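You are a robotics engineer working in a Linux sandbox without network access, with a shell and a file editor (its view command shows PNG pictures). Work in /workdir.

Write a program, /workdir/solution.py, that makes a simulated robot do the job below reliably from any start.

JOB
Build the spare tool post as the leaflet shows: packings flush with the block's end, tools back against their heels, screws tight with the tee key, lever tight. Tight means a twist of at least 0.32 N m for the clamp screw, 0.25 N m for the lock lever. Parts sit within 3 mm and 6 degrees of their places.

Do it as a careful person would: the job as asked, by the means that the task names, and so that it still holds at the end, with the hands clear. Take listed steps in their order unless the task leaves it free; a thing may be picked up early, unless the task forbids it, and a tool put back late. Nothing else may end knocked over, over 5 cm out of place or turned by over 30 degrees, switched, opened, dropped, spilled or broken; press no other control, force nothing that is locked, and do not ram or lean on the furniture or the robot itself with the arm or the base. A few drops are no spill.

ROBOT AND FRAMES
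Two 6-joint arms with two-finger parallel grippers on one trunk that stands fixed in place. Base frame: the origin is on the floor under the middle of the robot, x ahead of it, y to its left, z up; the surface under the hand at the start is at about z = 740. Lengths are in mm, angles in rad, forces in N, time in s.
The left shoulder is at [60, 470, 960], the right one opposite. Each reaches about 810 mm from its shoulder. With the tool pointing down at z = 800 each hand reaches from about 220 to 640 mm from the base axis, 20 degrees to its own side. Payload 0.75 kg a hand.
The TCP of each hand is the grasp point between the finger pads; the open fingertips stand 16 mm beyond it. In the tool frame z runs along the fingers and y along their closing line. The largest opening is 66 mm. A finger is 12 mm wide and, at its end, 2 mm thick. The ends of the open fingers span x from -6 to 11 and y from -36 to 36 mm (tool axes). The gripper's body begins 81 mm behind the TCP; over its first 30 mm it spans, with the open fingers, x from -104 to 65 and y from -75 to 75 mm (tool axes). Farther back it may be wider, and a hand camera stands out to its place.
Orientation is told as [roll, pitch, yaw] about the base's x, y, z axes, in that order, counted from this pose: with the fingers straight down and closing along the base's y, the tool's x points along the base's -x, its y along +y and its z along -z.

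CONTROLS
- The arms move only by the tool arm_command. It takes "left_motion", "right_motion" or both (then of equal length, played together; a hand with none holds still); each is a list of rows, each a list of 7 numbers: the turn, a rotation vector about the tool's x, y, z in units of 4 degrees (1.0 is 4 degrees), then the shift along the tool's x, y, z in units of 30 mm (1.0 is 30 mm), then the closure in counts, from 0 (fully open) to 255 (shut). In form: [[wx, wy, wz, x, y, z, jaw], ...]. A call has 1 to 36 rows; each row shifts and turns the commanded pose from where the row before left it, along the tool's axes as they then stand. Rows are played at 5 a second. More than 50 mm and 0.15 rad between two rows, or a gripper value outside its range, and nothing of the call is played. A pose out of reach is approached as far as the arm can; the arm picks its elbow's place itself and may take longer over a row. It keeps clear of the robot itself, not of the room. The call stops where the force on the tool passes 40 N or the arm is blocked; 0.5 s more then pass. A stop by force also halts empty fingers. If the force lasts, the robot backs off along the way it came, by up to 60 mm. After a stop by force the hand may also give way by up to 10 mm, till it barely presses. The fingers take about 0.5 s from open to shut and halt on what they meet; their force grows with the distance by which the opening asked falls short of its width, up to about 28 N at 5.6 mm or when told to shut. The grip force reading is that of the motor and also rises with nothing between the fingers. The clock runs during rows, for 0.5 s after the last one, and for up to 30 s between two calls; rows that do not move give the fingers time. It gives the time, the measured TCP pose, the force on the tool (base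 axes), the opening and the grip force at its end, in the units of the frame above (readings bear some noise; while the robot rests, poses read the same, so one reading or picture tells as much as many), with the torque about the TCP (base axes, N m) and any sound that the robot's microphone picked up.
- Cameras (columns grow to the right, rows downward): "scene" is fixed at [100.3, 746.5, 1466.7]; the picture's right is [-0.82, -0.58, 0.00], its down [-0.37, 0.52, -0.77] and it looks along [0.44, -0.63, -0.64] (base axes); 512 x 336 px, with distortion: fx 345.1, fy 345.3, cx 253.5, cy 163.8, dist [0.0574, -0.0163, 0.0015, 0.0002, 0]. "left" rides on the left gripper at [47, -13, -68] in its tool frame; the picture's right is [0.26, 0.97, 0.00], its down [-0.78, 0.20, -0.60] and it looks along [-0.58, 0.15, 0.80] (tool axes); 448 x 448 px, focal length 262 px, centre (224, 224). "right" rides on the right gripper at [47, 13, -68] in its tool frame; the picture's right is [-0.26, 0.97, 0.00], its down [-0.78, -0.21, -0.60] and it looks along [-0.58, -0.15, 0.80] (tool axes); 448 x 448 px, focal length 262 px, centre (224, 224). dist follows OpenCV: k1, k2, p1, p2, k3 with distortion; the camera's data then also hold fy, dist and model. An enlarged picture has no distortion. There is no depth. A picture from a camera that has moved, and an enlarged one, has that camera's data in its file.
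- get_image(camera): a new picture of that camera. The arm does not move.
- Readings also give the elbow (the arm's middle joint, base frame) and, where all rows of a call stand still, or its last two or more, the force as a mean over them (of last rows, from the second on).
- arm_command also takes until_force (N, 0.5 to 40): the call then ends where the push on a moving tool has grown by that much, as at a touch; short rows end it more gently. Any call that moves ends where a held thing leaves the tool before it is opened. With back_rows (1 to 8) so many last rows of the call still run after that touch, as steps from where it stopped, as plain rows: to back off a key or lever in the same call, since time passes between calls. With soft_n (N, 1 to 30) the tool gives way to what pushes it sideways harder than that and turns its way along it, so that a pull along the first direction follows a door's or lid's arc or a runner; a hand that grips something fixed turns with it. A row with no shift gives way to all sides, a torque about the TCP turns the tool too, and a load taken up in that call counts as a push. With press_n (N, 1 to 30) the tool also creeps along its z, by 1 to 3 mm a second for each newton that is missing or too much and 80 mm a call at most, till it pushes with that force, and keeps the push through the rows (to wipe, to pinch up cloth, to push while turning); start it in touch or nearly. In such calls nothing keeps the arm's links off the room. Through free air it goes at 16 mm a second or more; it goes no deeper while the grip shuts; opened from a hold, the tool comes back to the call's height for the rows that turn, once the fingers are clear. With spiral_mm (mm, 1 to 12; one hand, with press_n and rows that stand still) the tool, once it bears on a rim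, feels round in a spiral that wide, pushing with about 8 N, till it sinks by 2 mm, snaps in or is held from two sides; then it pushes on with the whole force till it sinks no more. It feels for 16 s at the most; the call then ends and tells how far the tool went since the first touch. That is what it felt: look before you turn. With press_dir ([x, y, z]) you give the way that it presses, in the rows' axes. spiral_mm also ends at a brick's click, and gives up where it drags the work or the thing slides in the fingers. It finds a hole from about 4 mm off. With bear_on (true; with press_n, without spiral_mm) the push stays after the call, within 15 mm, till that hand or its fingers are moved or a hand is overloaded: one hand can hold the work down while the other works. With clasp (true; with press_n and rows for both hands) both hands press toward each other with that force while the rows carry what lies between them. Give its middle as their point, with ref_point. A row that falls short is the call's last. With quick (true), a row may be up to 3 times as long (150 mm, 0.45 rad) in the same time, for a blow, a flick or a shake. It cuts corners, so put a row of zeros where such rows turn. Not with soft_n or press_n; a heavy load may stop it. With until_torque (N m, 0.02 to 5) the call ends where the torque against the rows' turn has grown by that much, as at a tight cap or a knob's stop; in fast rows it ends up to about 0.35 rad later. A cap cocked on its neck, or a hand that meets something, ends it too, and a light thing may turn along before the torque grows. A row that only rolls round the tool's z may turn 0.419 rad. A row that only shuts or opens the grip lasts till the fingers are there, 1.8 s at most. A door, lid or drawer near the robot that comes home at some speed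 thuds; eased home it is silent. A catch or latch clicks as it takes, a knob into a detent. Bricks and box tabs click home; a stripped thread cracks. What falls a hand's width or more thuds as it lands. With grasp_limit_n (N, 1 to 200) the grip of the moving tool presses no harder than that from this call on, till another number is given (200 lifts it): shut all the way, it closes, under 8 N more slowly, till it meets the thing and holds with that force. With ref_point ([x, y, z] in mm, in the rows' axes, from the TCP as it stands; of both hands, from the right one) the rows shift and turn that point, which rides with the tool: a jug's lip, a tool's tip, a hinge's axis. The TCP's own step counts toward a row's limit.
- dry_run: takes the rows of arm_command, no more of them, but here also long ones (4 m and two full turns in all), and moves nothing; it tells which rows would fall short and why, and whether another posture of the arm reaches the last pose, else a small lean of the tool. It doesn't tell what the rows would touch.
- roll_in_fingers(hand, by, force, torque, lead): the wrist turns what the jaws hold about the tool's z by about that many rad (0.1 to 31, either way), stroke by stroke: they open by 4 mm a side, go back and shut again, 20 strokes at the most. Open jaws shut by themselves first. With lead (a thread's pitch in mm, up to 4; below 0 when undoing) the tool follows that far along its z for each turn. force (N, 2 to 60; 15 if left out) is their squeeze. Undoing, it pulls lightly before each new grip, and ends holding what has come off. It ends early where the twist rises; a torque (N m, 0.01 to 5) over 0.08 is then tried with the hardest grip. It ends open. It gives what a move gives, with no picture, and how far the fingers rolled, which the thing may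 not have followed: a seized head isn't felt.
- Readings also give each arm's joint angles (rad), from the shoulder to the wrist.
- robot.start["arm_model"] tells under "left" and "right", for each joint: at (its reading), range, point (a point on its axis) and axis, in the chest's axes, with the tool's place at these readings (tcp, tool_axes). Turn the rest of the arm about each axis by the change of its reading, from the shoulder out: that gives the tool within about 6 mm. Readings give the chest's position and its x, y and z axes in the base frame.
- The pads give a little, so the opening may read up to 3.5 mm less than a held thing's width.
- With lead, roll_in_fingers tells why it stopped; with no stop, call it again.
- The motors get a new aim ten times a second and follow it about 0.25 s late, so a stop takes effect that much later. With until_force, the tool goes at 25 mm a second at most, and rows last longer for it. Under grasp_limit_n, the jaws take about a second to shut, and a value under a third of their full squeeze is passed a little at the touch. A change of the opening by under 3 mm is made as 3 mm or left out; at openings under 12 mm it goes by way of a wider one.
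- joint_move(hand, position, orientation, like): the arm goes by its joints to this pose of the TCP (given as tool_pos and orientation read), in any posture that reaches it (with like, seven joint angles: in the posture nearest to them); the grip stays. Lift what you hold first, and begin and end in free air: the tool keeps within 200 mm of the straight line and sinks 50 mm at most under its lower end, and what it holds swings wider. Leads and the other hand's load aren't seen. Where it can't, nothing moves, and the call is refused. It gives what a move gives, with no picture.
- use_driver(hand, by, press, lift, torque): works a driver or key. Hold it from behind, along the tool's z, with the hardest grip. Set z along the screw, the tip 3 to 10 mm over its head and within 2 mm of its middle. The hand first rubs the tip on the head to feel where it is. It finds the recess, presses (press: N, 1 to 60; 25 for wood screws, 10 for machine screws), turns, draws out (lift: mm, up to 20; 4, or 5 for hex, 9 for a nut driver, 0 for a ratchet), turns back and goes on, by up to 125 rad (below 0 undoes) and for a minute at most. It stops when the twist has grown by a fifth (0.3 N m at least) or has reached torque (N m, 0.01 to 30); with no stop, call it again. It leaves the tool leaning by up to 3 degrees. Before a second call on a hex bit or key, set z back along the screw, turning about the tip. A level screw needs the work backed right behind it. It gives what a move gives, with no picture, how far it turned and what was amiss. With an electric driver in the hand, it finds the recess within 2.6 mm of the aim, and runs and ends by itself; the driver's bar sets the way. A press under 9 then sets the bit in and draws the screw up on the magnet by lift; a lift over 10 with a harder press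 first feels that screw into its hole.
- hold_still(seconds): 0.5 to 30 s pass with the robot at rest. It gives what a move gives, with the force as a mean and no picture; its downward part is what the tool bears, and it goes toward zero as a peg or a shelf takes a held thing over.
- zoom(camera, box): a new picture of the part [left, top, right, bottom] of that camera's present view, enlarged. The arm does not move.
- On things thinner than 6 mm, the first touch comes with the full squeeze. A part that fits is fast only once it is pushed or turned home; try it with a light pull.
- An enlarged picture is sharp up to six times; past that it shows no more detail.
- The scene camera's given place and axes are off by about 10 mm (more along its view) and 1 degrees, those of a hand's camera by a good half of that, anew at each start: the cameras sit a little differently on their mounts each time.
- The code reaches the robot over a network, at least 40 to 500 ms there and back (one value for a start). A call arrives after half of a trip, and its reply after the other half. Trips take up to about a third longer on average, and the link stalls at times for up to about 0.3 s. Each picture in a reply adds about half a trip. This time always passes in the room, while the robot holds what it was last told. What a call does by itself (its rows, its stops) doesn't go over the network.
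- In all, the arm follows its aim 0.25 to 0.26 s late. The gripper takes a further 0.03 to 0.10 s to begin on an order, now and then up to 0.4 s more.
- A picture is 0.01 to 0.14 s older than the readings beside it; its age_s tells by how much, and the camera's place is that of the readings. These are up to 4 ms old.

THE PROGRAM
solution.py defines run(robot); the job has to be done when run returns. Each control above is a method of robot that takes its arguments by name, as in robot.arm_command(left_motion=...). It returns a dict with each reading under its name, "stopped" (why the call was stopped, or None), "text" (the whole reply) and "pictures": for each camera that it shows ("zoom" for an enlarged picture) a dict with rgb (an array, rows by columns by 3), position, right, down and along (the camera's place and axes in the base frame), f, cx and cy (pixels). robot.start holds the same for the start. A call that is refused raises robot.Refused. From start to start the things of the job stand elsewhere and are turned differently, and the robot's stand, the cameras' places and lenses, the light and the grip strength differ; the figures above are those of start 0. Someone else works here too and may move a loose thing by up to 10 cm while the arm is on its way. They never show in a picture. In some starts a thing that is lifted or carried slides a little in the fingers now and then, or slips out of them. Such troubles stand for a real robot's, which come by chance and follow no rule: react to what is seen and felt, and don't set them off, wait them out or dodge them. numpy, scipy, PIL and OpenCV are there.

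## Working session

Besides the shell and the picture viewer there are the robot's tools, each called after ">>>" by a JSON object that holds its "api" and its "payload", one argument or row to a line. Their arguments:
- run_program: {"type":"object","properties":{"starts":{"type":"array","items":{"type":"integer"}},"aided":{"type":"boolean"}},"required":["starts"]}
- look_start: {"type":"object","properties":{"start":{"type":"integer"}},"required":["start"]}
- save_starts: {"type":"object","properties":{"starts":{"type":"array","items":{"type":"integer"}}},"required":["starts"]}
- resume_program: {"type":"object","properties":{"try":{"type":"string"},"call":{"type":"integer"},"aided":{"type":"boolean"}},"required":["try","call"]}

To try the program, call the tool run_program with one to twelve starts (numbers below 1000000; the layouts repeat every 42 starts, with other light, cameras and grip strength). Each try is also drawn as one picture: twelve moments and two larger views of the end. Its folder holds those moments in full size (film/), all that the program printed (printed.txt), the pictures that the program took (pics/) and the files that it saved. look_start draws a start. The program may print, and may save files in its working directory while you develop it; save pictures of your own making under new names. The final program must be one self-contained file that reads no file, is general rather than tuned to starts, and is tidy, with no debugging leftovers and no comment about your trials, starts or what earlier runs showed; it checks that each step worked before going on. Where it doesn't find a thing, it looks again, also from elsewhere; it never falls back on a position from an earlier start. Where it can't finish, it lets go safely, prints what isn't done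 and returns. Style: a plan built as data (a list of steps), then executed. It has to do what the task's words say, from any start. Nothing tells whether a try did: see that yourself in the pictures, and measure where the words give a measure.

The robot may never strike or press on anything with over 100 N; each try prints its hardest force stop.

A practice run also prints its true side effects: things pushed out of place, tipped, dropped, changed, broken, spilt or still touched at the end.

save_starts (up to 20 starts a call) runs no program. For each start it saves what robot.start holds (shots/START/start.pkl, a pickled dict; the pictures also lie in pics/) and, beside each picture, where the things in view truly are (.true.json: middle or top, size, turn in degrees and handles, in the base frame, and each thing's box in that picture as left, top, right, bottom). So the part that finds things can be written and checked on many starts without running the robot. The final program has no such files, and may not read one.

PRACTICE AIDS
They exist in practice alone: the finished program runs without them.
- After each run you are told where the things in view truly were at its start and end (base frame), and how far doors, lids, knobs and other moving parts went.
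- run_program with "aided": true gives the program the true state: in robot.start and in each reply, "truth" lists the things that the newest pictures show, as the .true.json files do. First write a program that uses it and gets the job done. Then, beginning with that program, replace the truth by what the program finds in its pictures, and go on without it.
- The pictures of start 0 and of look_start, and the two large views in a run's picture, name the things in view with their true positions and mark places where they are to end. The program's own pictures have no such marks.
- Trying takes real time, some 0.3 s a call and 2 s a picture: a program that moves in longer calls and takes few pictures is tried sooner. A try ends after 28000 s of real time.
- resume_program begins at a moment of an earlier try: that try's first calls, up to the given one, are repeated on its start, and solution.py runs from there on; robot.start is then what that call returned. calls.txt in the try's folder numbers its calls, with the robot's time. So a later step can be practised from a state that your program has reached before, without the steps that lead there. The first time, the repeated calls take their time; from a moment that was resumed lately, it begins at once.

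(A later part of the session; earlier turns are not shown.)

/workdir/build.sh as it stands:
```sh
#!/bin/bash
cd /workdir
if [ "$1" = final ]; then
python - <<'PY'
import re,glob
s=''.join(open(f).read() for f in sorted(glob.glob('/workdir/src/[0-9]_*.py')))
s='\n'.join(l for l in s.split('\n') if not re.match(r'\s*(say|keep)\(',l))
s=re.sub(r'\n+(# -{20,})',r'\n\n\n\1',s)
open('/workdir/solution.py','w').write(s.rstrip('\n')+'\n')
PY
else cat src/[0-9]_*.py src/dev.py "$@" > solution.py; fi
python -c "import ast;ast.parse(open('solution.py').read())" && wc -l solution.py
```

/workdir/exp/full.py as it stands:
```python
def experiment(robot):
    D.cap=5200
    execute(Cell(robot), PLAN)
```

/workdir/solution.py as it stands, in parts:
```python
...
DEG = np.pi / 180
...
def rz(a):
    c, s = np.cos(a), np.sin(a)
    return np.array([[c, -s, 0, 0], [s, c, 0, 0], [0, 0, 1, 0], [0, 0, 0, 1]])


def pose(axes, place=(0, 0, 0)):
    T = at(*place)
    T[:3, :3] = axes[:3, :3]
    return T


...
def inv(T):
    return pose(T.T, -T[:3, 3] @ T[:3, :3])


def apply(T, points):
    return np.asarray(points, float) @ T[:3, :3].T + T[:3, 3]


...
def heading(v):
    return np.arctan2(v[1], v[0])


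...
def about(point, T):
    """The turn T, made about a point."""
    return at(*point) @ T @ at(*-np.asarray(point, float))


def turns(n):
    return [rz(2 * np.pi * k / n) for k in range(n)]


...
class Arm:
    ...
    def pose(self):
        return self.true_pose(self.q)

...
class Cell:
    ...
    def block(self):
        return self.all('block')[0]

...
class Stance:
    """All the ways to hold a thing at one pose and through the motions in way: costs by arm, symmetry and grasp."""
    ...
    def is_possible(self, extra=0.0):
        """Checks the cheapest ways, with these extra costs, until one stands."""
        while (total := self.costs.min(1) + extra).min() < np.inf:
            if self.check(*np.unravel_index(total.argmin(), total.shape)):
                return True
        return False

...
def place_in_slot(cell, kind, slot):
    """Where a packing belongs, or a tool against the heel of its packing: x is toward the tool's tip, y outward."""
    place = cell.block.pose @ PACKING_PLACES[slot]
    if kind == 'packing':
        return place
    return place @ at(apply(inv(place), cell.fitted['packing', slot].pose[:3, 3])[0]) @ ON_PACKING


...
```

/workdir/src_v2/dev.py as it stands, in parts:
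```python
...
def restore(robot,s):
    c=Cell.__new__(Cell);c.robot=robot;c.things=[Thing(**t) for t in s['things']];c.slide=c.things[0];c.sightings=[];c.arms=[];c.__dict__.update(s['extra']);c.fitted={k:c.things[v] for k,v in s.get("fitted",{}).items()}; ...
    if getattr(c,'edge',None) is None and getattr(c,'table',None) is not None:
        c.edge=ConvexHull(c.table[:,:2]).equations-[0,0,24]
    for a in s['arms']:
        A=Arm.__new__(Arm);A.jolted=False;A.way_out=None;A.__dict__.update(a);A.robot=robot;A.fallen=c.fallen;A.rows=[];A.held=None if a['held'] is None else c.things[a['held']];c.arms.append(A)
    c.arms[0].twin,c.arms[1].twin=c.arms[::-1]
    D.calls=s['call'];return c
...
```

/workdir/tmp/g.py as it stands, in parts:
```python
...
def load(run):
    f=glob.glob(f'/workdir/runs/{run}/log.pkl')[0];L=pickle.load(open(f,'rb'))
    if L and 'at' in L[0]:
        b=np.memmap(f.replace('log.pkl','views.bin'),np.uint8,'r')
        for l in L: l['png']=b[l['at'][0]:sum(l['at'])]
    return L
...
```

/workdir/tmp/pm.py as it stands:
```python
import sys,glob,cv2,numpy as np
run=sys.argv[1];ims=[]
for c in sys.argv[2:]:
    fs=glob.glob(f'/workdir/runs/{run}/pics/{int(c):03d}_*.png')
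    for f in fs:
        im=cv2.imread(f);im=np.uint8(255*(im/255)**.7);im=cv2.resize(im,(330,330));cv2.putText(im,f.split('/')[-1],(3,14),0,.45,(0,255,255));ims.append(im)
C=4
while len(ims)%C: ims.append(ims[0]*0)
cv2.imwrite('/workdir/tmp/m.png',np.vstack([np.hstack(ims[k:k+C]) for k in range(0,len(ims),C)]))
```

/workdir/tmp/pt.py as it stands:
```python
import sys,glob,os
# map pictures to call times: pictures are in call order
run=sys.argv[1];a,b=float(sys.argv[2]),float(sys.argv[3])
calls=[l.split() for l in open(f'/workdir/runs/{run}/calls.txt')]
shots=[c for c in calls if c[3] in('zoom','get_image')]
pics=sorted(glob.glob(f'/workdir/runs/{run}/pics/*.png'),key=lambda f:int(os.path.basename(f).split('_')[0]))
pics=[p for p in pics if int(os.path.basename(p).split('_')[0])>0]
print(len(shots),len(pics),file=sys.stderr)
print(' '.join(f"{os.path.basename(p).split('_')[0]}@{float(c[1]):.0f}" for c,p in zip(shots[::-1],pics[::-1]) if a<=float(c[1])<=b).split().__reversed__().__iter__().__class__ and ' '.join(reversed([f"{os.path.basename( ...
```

```bash
cd /workdir && python tmp/pm.py 075_start164 1074 1075 1080 1081 1084 1108 1109 1148 1149 1232 1233 1268 && cp tmp/m.png tmp/m1.png && python tmp/pm.py 075_start164 1273 1274 1344 1345 1421 1426 1438 1459 1481 1504 1614 1615 && cp tmp/m.png tmp/m2.png
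```

```text
(no output)
```

View /workdir/tmp/m1.png

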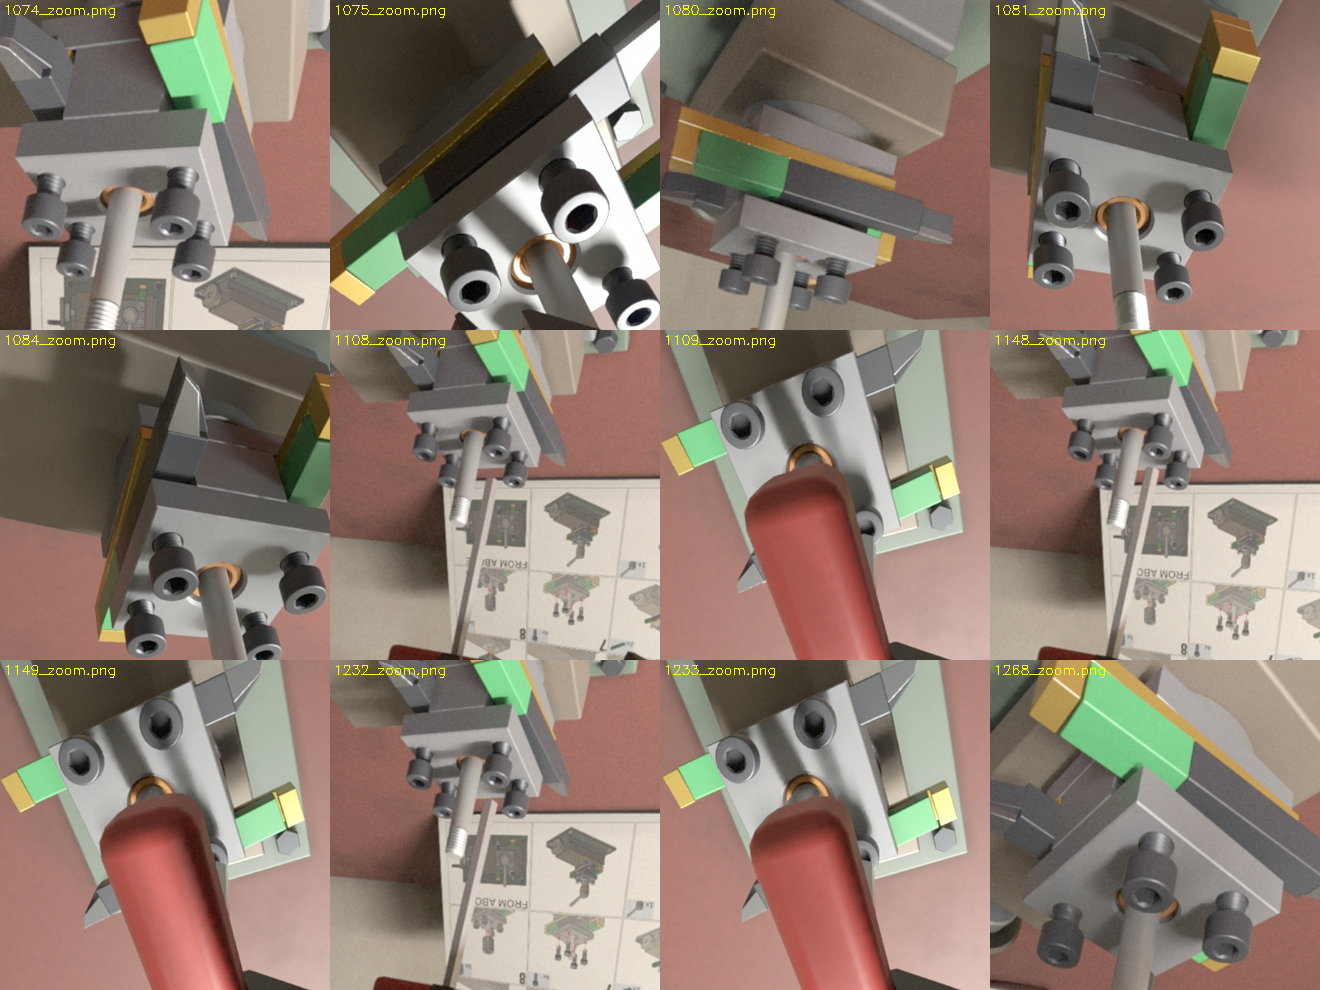

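View /workdir/tmp/m2.png

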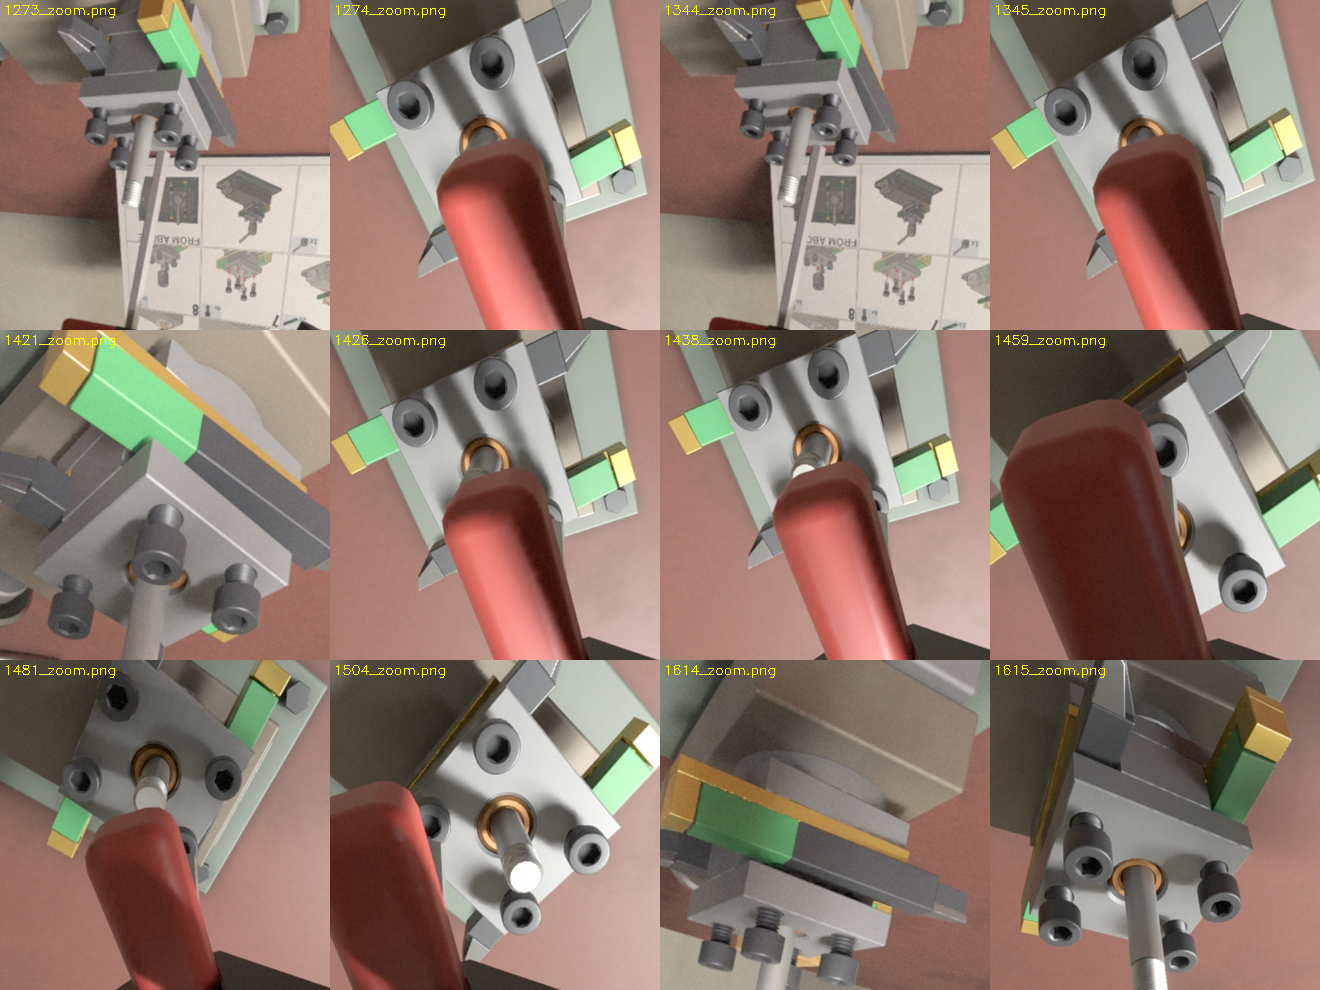

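```bash
cd /workdir && python tmp/pt.py 075_start164 930 2500; echo;  python tmp/pt.py 075_start210 440 2800
```

```text
430@939 431@940 435@951 436@951 438@956 440@960 442@968 452@990 458@1003 460@1007 463@1017 479@1049 480@1049 484@1056 485@1056 496@1075 497@1076 508@1096 509@1097 512@1104 513@1105 515@1110 517@1114 519@1121 527@1136 534@1151 536@1155 539@1166 549@1193 550@1193 553@1198 554@1198 567@1219 568@1219 577@1238 578@1238 580@1243 582@1248 584@1257 600@1296 601@1297 608@1309 609@1309 615@1320 616@1320 620@1329 621@1329 649@1427 650@1427 672@1493 673@1494 675@1499 677@1503 679@1507 681@1510 683@1519 695@1542 701@1554 703@1559 705@1565 714@1590 715@1591 719@1597 720@1597 723@1602 724@1603 729@1615 730@1615 768@1736 769@1736 784@1777 785@1778 796@1811 797@1811 799@1816 801@1820 803@1829 816@1863 817@1863 825@1878 826@1878 829@1882 830@1883 832@1886 833@1886 842@1902 843@1902 845@1904 846@1905 851@1914 852@1914 856@1921 857@1922 929@2116 930@2117 973@2227 974@2227 976@2234 978@2239 980@2246 994@2275 995@2275 998@2280 999@2280 1002@2286 1003@2286 1007@2294 1008@2294 1041@2397 1042@2397 1056@2440 1057@2440 1074@2489 1075@2489

248@450 249@450 251@458 254@462 256@475 268@500 269@500 272@504 273@504 294@536 295@536 305@556 306@556 308@562 310@566 313@577 325@602 332@613 334@617 336@628 352@667 353@667 373@698 374@698 376@701 377@701 382@708 383@708 399@732 400@732 410@752 411@752 415@767 416@767 420@775 421@775 425@787 426@787 428@791 431@795 433@800 441@815 448@829 450@832 453@838 465@865 466@866 473@876 474@876 496@911 497@911 505@926 506@926 509@930 510@931 512@936 514@940 516@944 525@967 531@978 534@982 536@989 547@1020 548@1021 552@1027 553@1027 569@1050 570@1051 577@1065 578@1065 580@1069 582@1073 584@1082 597@1105 604@1122 606@1126 608@1132 618@1155 619@1155 622@1159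 623@1159 628@1167 629@1167 634@1178 635@1178 674@1285 675@1285 694@1330 695@1330 717@1383 718@1383 721@1392 723@1396 725@1403 736@1432 737@1432 744@1443 745@1443 752@1455 753@1455 758@1465 759@1466 816@1600 817@1600 848@1675 849@1675 873@1730 874@1730 923@1850 924@1850 926@1856 928@1860 930@1866 938@1887 944@1901 946@1905 949@1917 966@1954 967@1954 976@1969 977@1970 982@1980 983@1980 1032@2112 1033@2112 1108@2272 1109@2272 1112@2277 1114@2281 1116@2288 1129@2321 1130@2321 1137@2332 1138@2332 1148@2348 1149@2348 1153@2355 1154@2355 1234@2534 1235@2535 1293@2666 1294@2666 1350@2784 1351@2785 1355@2797 1356@2797356 356
302 302
```

```bash
cd /workdir && python tmp/pm.py 075_start164 508 509 512 513 577 578 621 620 649 650 672 673 && cp tmp/m.png tmp/m1.png && python tmp/pm.py 075_start164 768 769 796 797 929 930 973 974 1041 1042 1056 1057 && cp tmp/m.png tmp/m2.png; awk '$2>2480 && $2<2515' runs/075_start164/calls.txt | tr '\n' ';'
```

```text
1006 2481.3 s arm_command;1007 2486.2 s arm_command;1008 2488.4 s arm_command;1009 2488.7 s zoom;1010 2489.0 s zoom;1011 2496.1 s arm_command;1012 2500.0 s arm_command;1013 2505.4 s arm_command;1014 2505.7 s zoom;1015 2506.1 s zoom;1016 2510.8 s arm_command;1017 2511.1 s zoom;1018 2511.5 s zoom;
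```

View /workdir/tmp/m1.png

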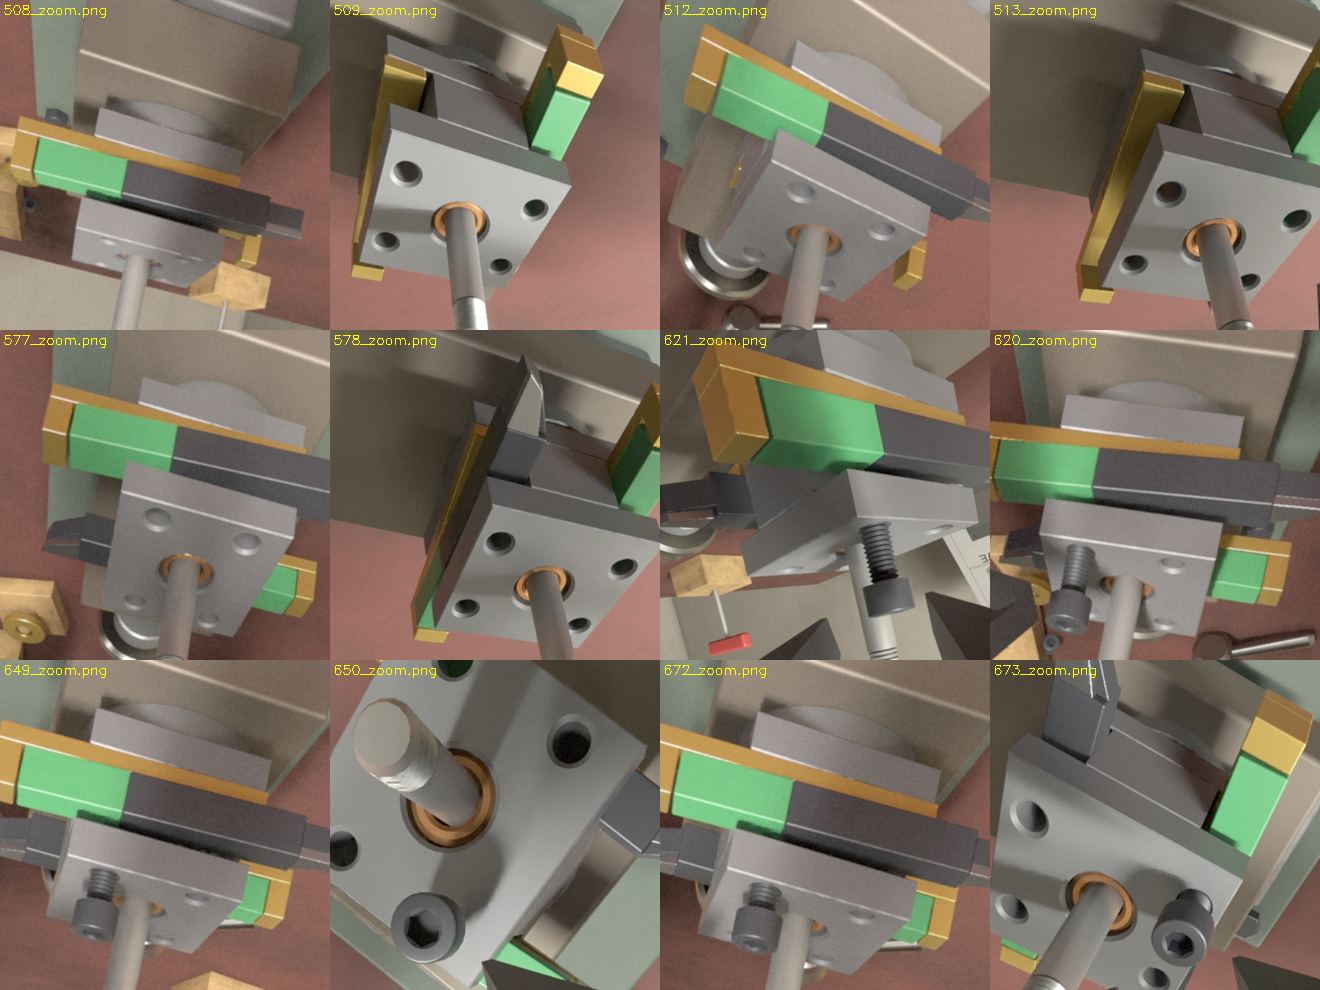

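View /workdir/tmp/m2.png

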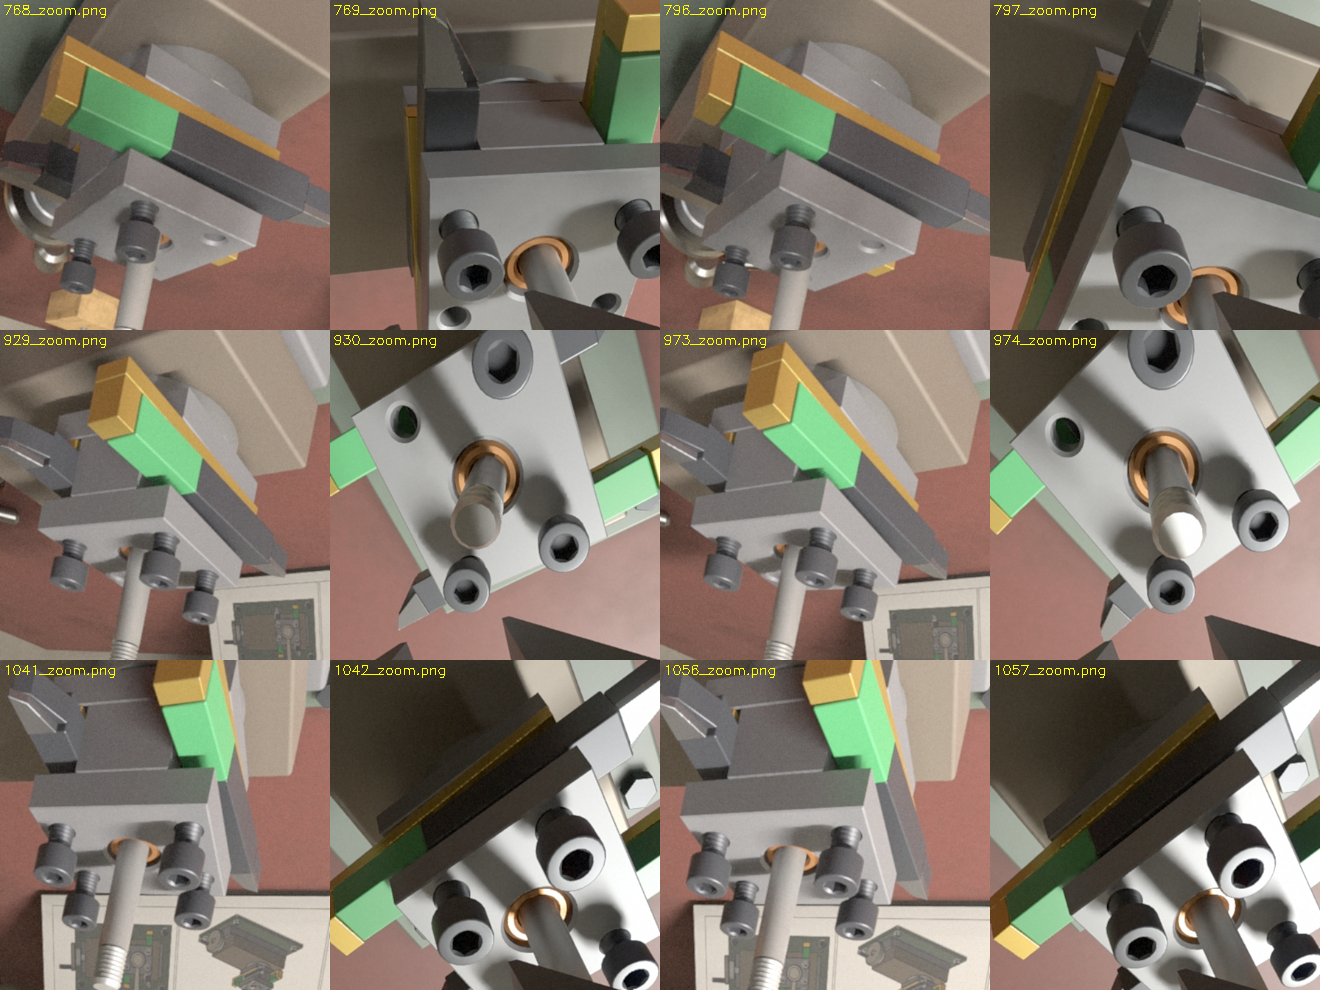

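```bash
cd /workdir && ./build.sh exp/full.py >/dev/null && cp solution.py tmp/soldev.py && cp final_v2.py solution.py && ls runs/*/state_13.pkl | wc -l && cat > tmp/reach.py <<'E'
import sys,glob,pickle;sys.path.insert(0,'/workdir/tmp')
import os;os.chdir('/workdir/tmp')
from soldev import *
import soldev
soldev.say=lambda *a:None
class Rb: start={}
seen=set()
for f in sorted(glob.glob('/workdir/runs/*/state_13.pkl'))[::-1]:
    try:
        c=restore(Rb,pickle.load(open(f,'rb')))
        key=tuple(np.round(c.slide.pose[:2,3]/25).astype(int))
        if key in seen or ('tool',1) not in c.fitted: continue
    except Exception as e: print(f,e);continue
    seen.add(key);out=[]
    for slot in (0,1):
        for kind in ('tool','packing'):
            for way in (1,-1):
                th=c.fitted[kind,slot];old=th.pose
                place=place_in_slot(c,kind,slot)
                web=c.block.pose@turns(2)[slot]
                th.pose=about(apply(web,(-26*way,14.5,0)),rz(way*5*DEG))@place
                riders=[c.fitted['tool',slot]] if kind=='packing' else []
                st=Stance(c,th,th.pose,[place@inv(th.pose)],turns(1),riders=riders)
                ok=st.is_possible(np.where(st.widths<10*len(riders),np.inf,0))
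                out.append(f"{kind[0]}{slot}{'+' if way>0 else '-'}:{'ok' if ok else 'NO'}")
                th.pose=old
    print(f.split('/')[-2],c.slide.pose[:2,3].round(),round(heading(c.slide.pose[:3,0])/DEG),' '.join(out),flush=True)
E
timeout 200 python tmp/reach.py
```

```text
28
065_start29 [504.  82.] 0 t0+:ok t0-:ok p0+:ok p0-:ok t1+:ok t1-:ok p1+:NO p1-:NO
065_start28 [463.  31.] 1 t0+:ok t0-:ok p0+:ok p0-:ok t1+:ok t1-:ok p1+:NO p1-:NO
065_start25 [462. -18.] 0 t0+:ok t0-:ok p0+:ok p0-:ok t1+:ok t1-:ok p1+:NO p1-:NO
065_start22 [461.  29.] 0 t0+:ok t0-:ok p0+:ok p0-:ok t1+:ok t1-:ok p1+:NO p1-:NO
065_start20 [459.  79.] 0 t0+:ok t0-:ok p0+:ok p0-:ok t1+:ok t1-:ok p1+:NO p1-:NO
064_start142 [415.  81.] 0 t0+:ok t0-:ok p0+:ok p0-:ok t1+:ok t1-:ok p1+:ok p1-:ok
064_start139 [512. -17.] 1 t0+:NO t0-:NO p0+:ok p0-:ok t1+:ok t1-:ok p1+:NO p1-:NO
064_start138 [560.  31.] 0 t0+:NO t0-:NO p0+:ok p0-:ok t1+:ok t1-:ok p1+:NO p1-:NO
064_start133 [505. -73.] -1 t0+:ok t0-:NO p0+:ok p0-:ok t1+:ok t1-:ok p1+:NO p1-:NO
064_start129 [512. 128.] 0 t0+:ok t0-:ok p0+:ok p0-:ok t1+:ok t1-:ok p1+:NO p1-:NO
063_start136 [461.  38.] 1 t0+:ok t0-:ok p0+:ok p0-:ok t1+:ok t1-:ok p1+:NO p1-:NO
063_start131 [513. -18.] 1 t0+:NO t0-:NO p0+:ok p0-:ok t1+:ok t1-:ok p1+:NO p1-:NO
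```

```bash
cd /workdir && python tmp/pm.py 075_start210 415 416 420 421 509 510 569 570 577 578 1359 1360 && cp tmp/m.png tmp/m1.png; sed -n 1,155p src/1_math.py | grep -n "^def \|^class \|^[A-Z].*=" ; grep -n "def skin" -A22 src/2_vision.py src/1_math.py | head -60
```

```text
18:DEG = np.pi / 180
19:TABLE = 740.0
20:X, Y, Z = np.eye(3)
23:class Trouble(Exception):
27:class Stop(Trouble):
31:class Unreachable(Trouble):
35:class Missing(Trouble):
39:class Slip(Trouble):
45:def at(x=0.0, y=0.0, z=0.0):
49:def rx(a):
54:def ry(a):
59:def rz(a):
64:def pose(axes, place=(0, 0, 0)):
70:def twist(step):
75:def inv(T):
79:def apply(T, points):
83:def length(v):
87:def unit(v):
91:def wrap(a, period=2 * np.pi):
95:def heading(v):
99:def lean(T):
104:def gap(A, B):
112:def nudge(T, step):
117:def levelled(T):
122:def about(point, T):
127:def turns(n):
131:def swept(T, angles):
136:def along(z, place=(0, 0, 0)):
143:def between(A, B, step=15.0, turn=0.1):
150:def belief(degrees, mm, axes=np.eye(4)):
src/2_vision.py:65:    def skin(self):
src/2_vision.py-66-        """Points all over the surface, and the paint of each."""
src/2_vision.py-67-        points, paints = [], []
src/2_vision.py-68-        for hull, paint in self.solids:
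src/2_vision.py-69-            found, step = [], np.clip(np.cbrt(hull.volume) / 10, 1.5, 5 if self.radius < 200 else 10)
src/2_vision.py-70-            for triangle in hull.points[hull.simplices]:
src/2_vision.py-71-                n = int(2 * length(triangle - triangle[[1, 2, 0]]).max() / step) + 1
src/2_vision.py-72-                i, j = np.triu_indices(n + 1)
src/2_vision.py-73-                found.append(np.stack([i, j - i, n - j], 1) @ triangle / n)
src/2_vision.py-74-            found = np.concatenate(found)
src/2_vision.py-75-            points.append(found[np.unique(np.floor(found / step + 0.01), axis=0, return_index=True)[1]])
src/2_vision.py-76-            paints += [paint] * len(points[-1])
src/2_vision.py-77-        return np.concatenate(points), np.array(paints)
src/2_vision.py-78-
src/2_vision.py-79-    def distance(self, points):
src/2_vision.py-80-        """How far each point is outside the shape (less than the true distance near corners)."""
src/2_vision.py-81-        planes, firsts = self.planes
src/2_vision.py-82-        return np.maximum.reduceat(points @ planes[:, :3].T + planes[:, 3], firsts, 1).min(1)
src/2_vision.py-83-
src/2_vision.py-84-    def hides(self, eye, points, inset=0.25):
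src/2_vision.py-85-        planes, firsts = self.planes
src/2_vision.py-86-        near = points @ planes[:, :3].T + planes[:, 3] + inset
src/2_vision.py-87-        fall = near - (planes[:, :3] @ eye + planes[:, 3] + inset)
```

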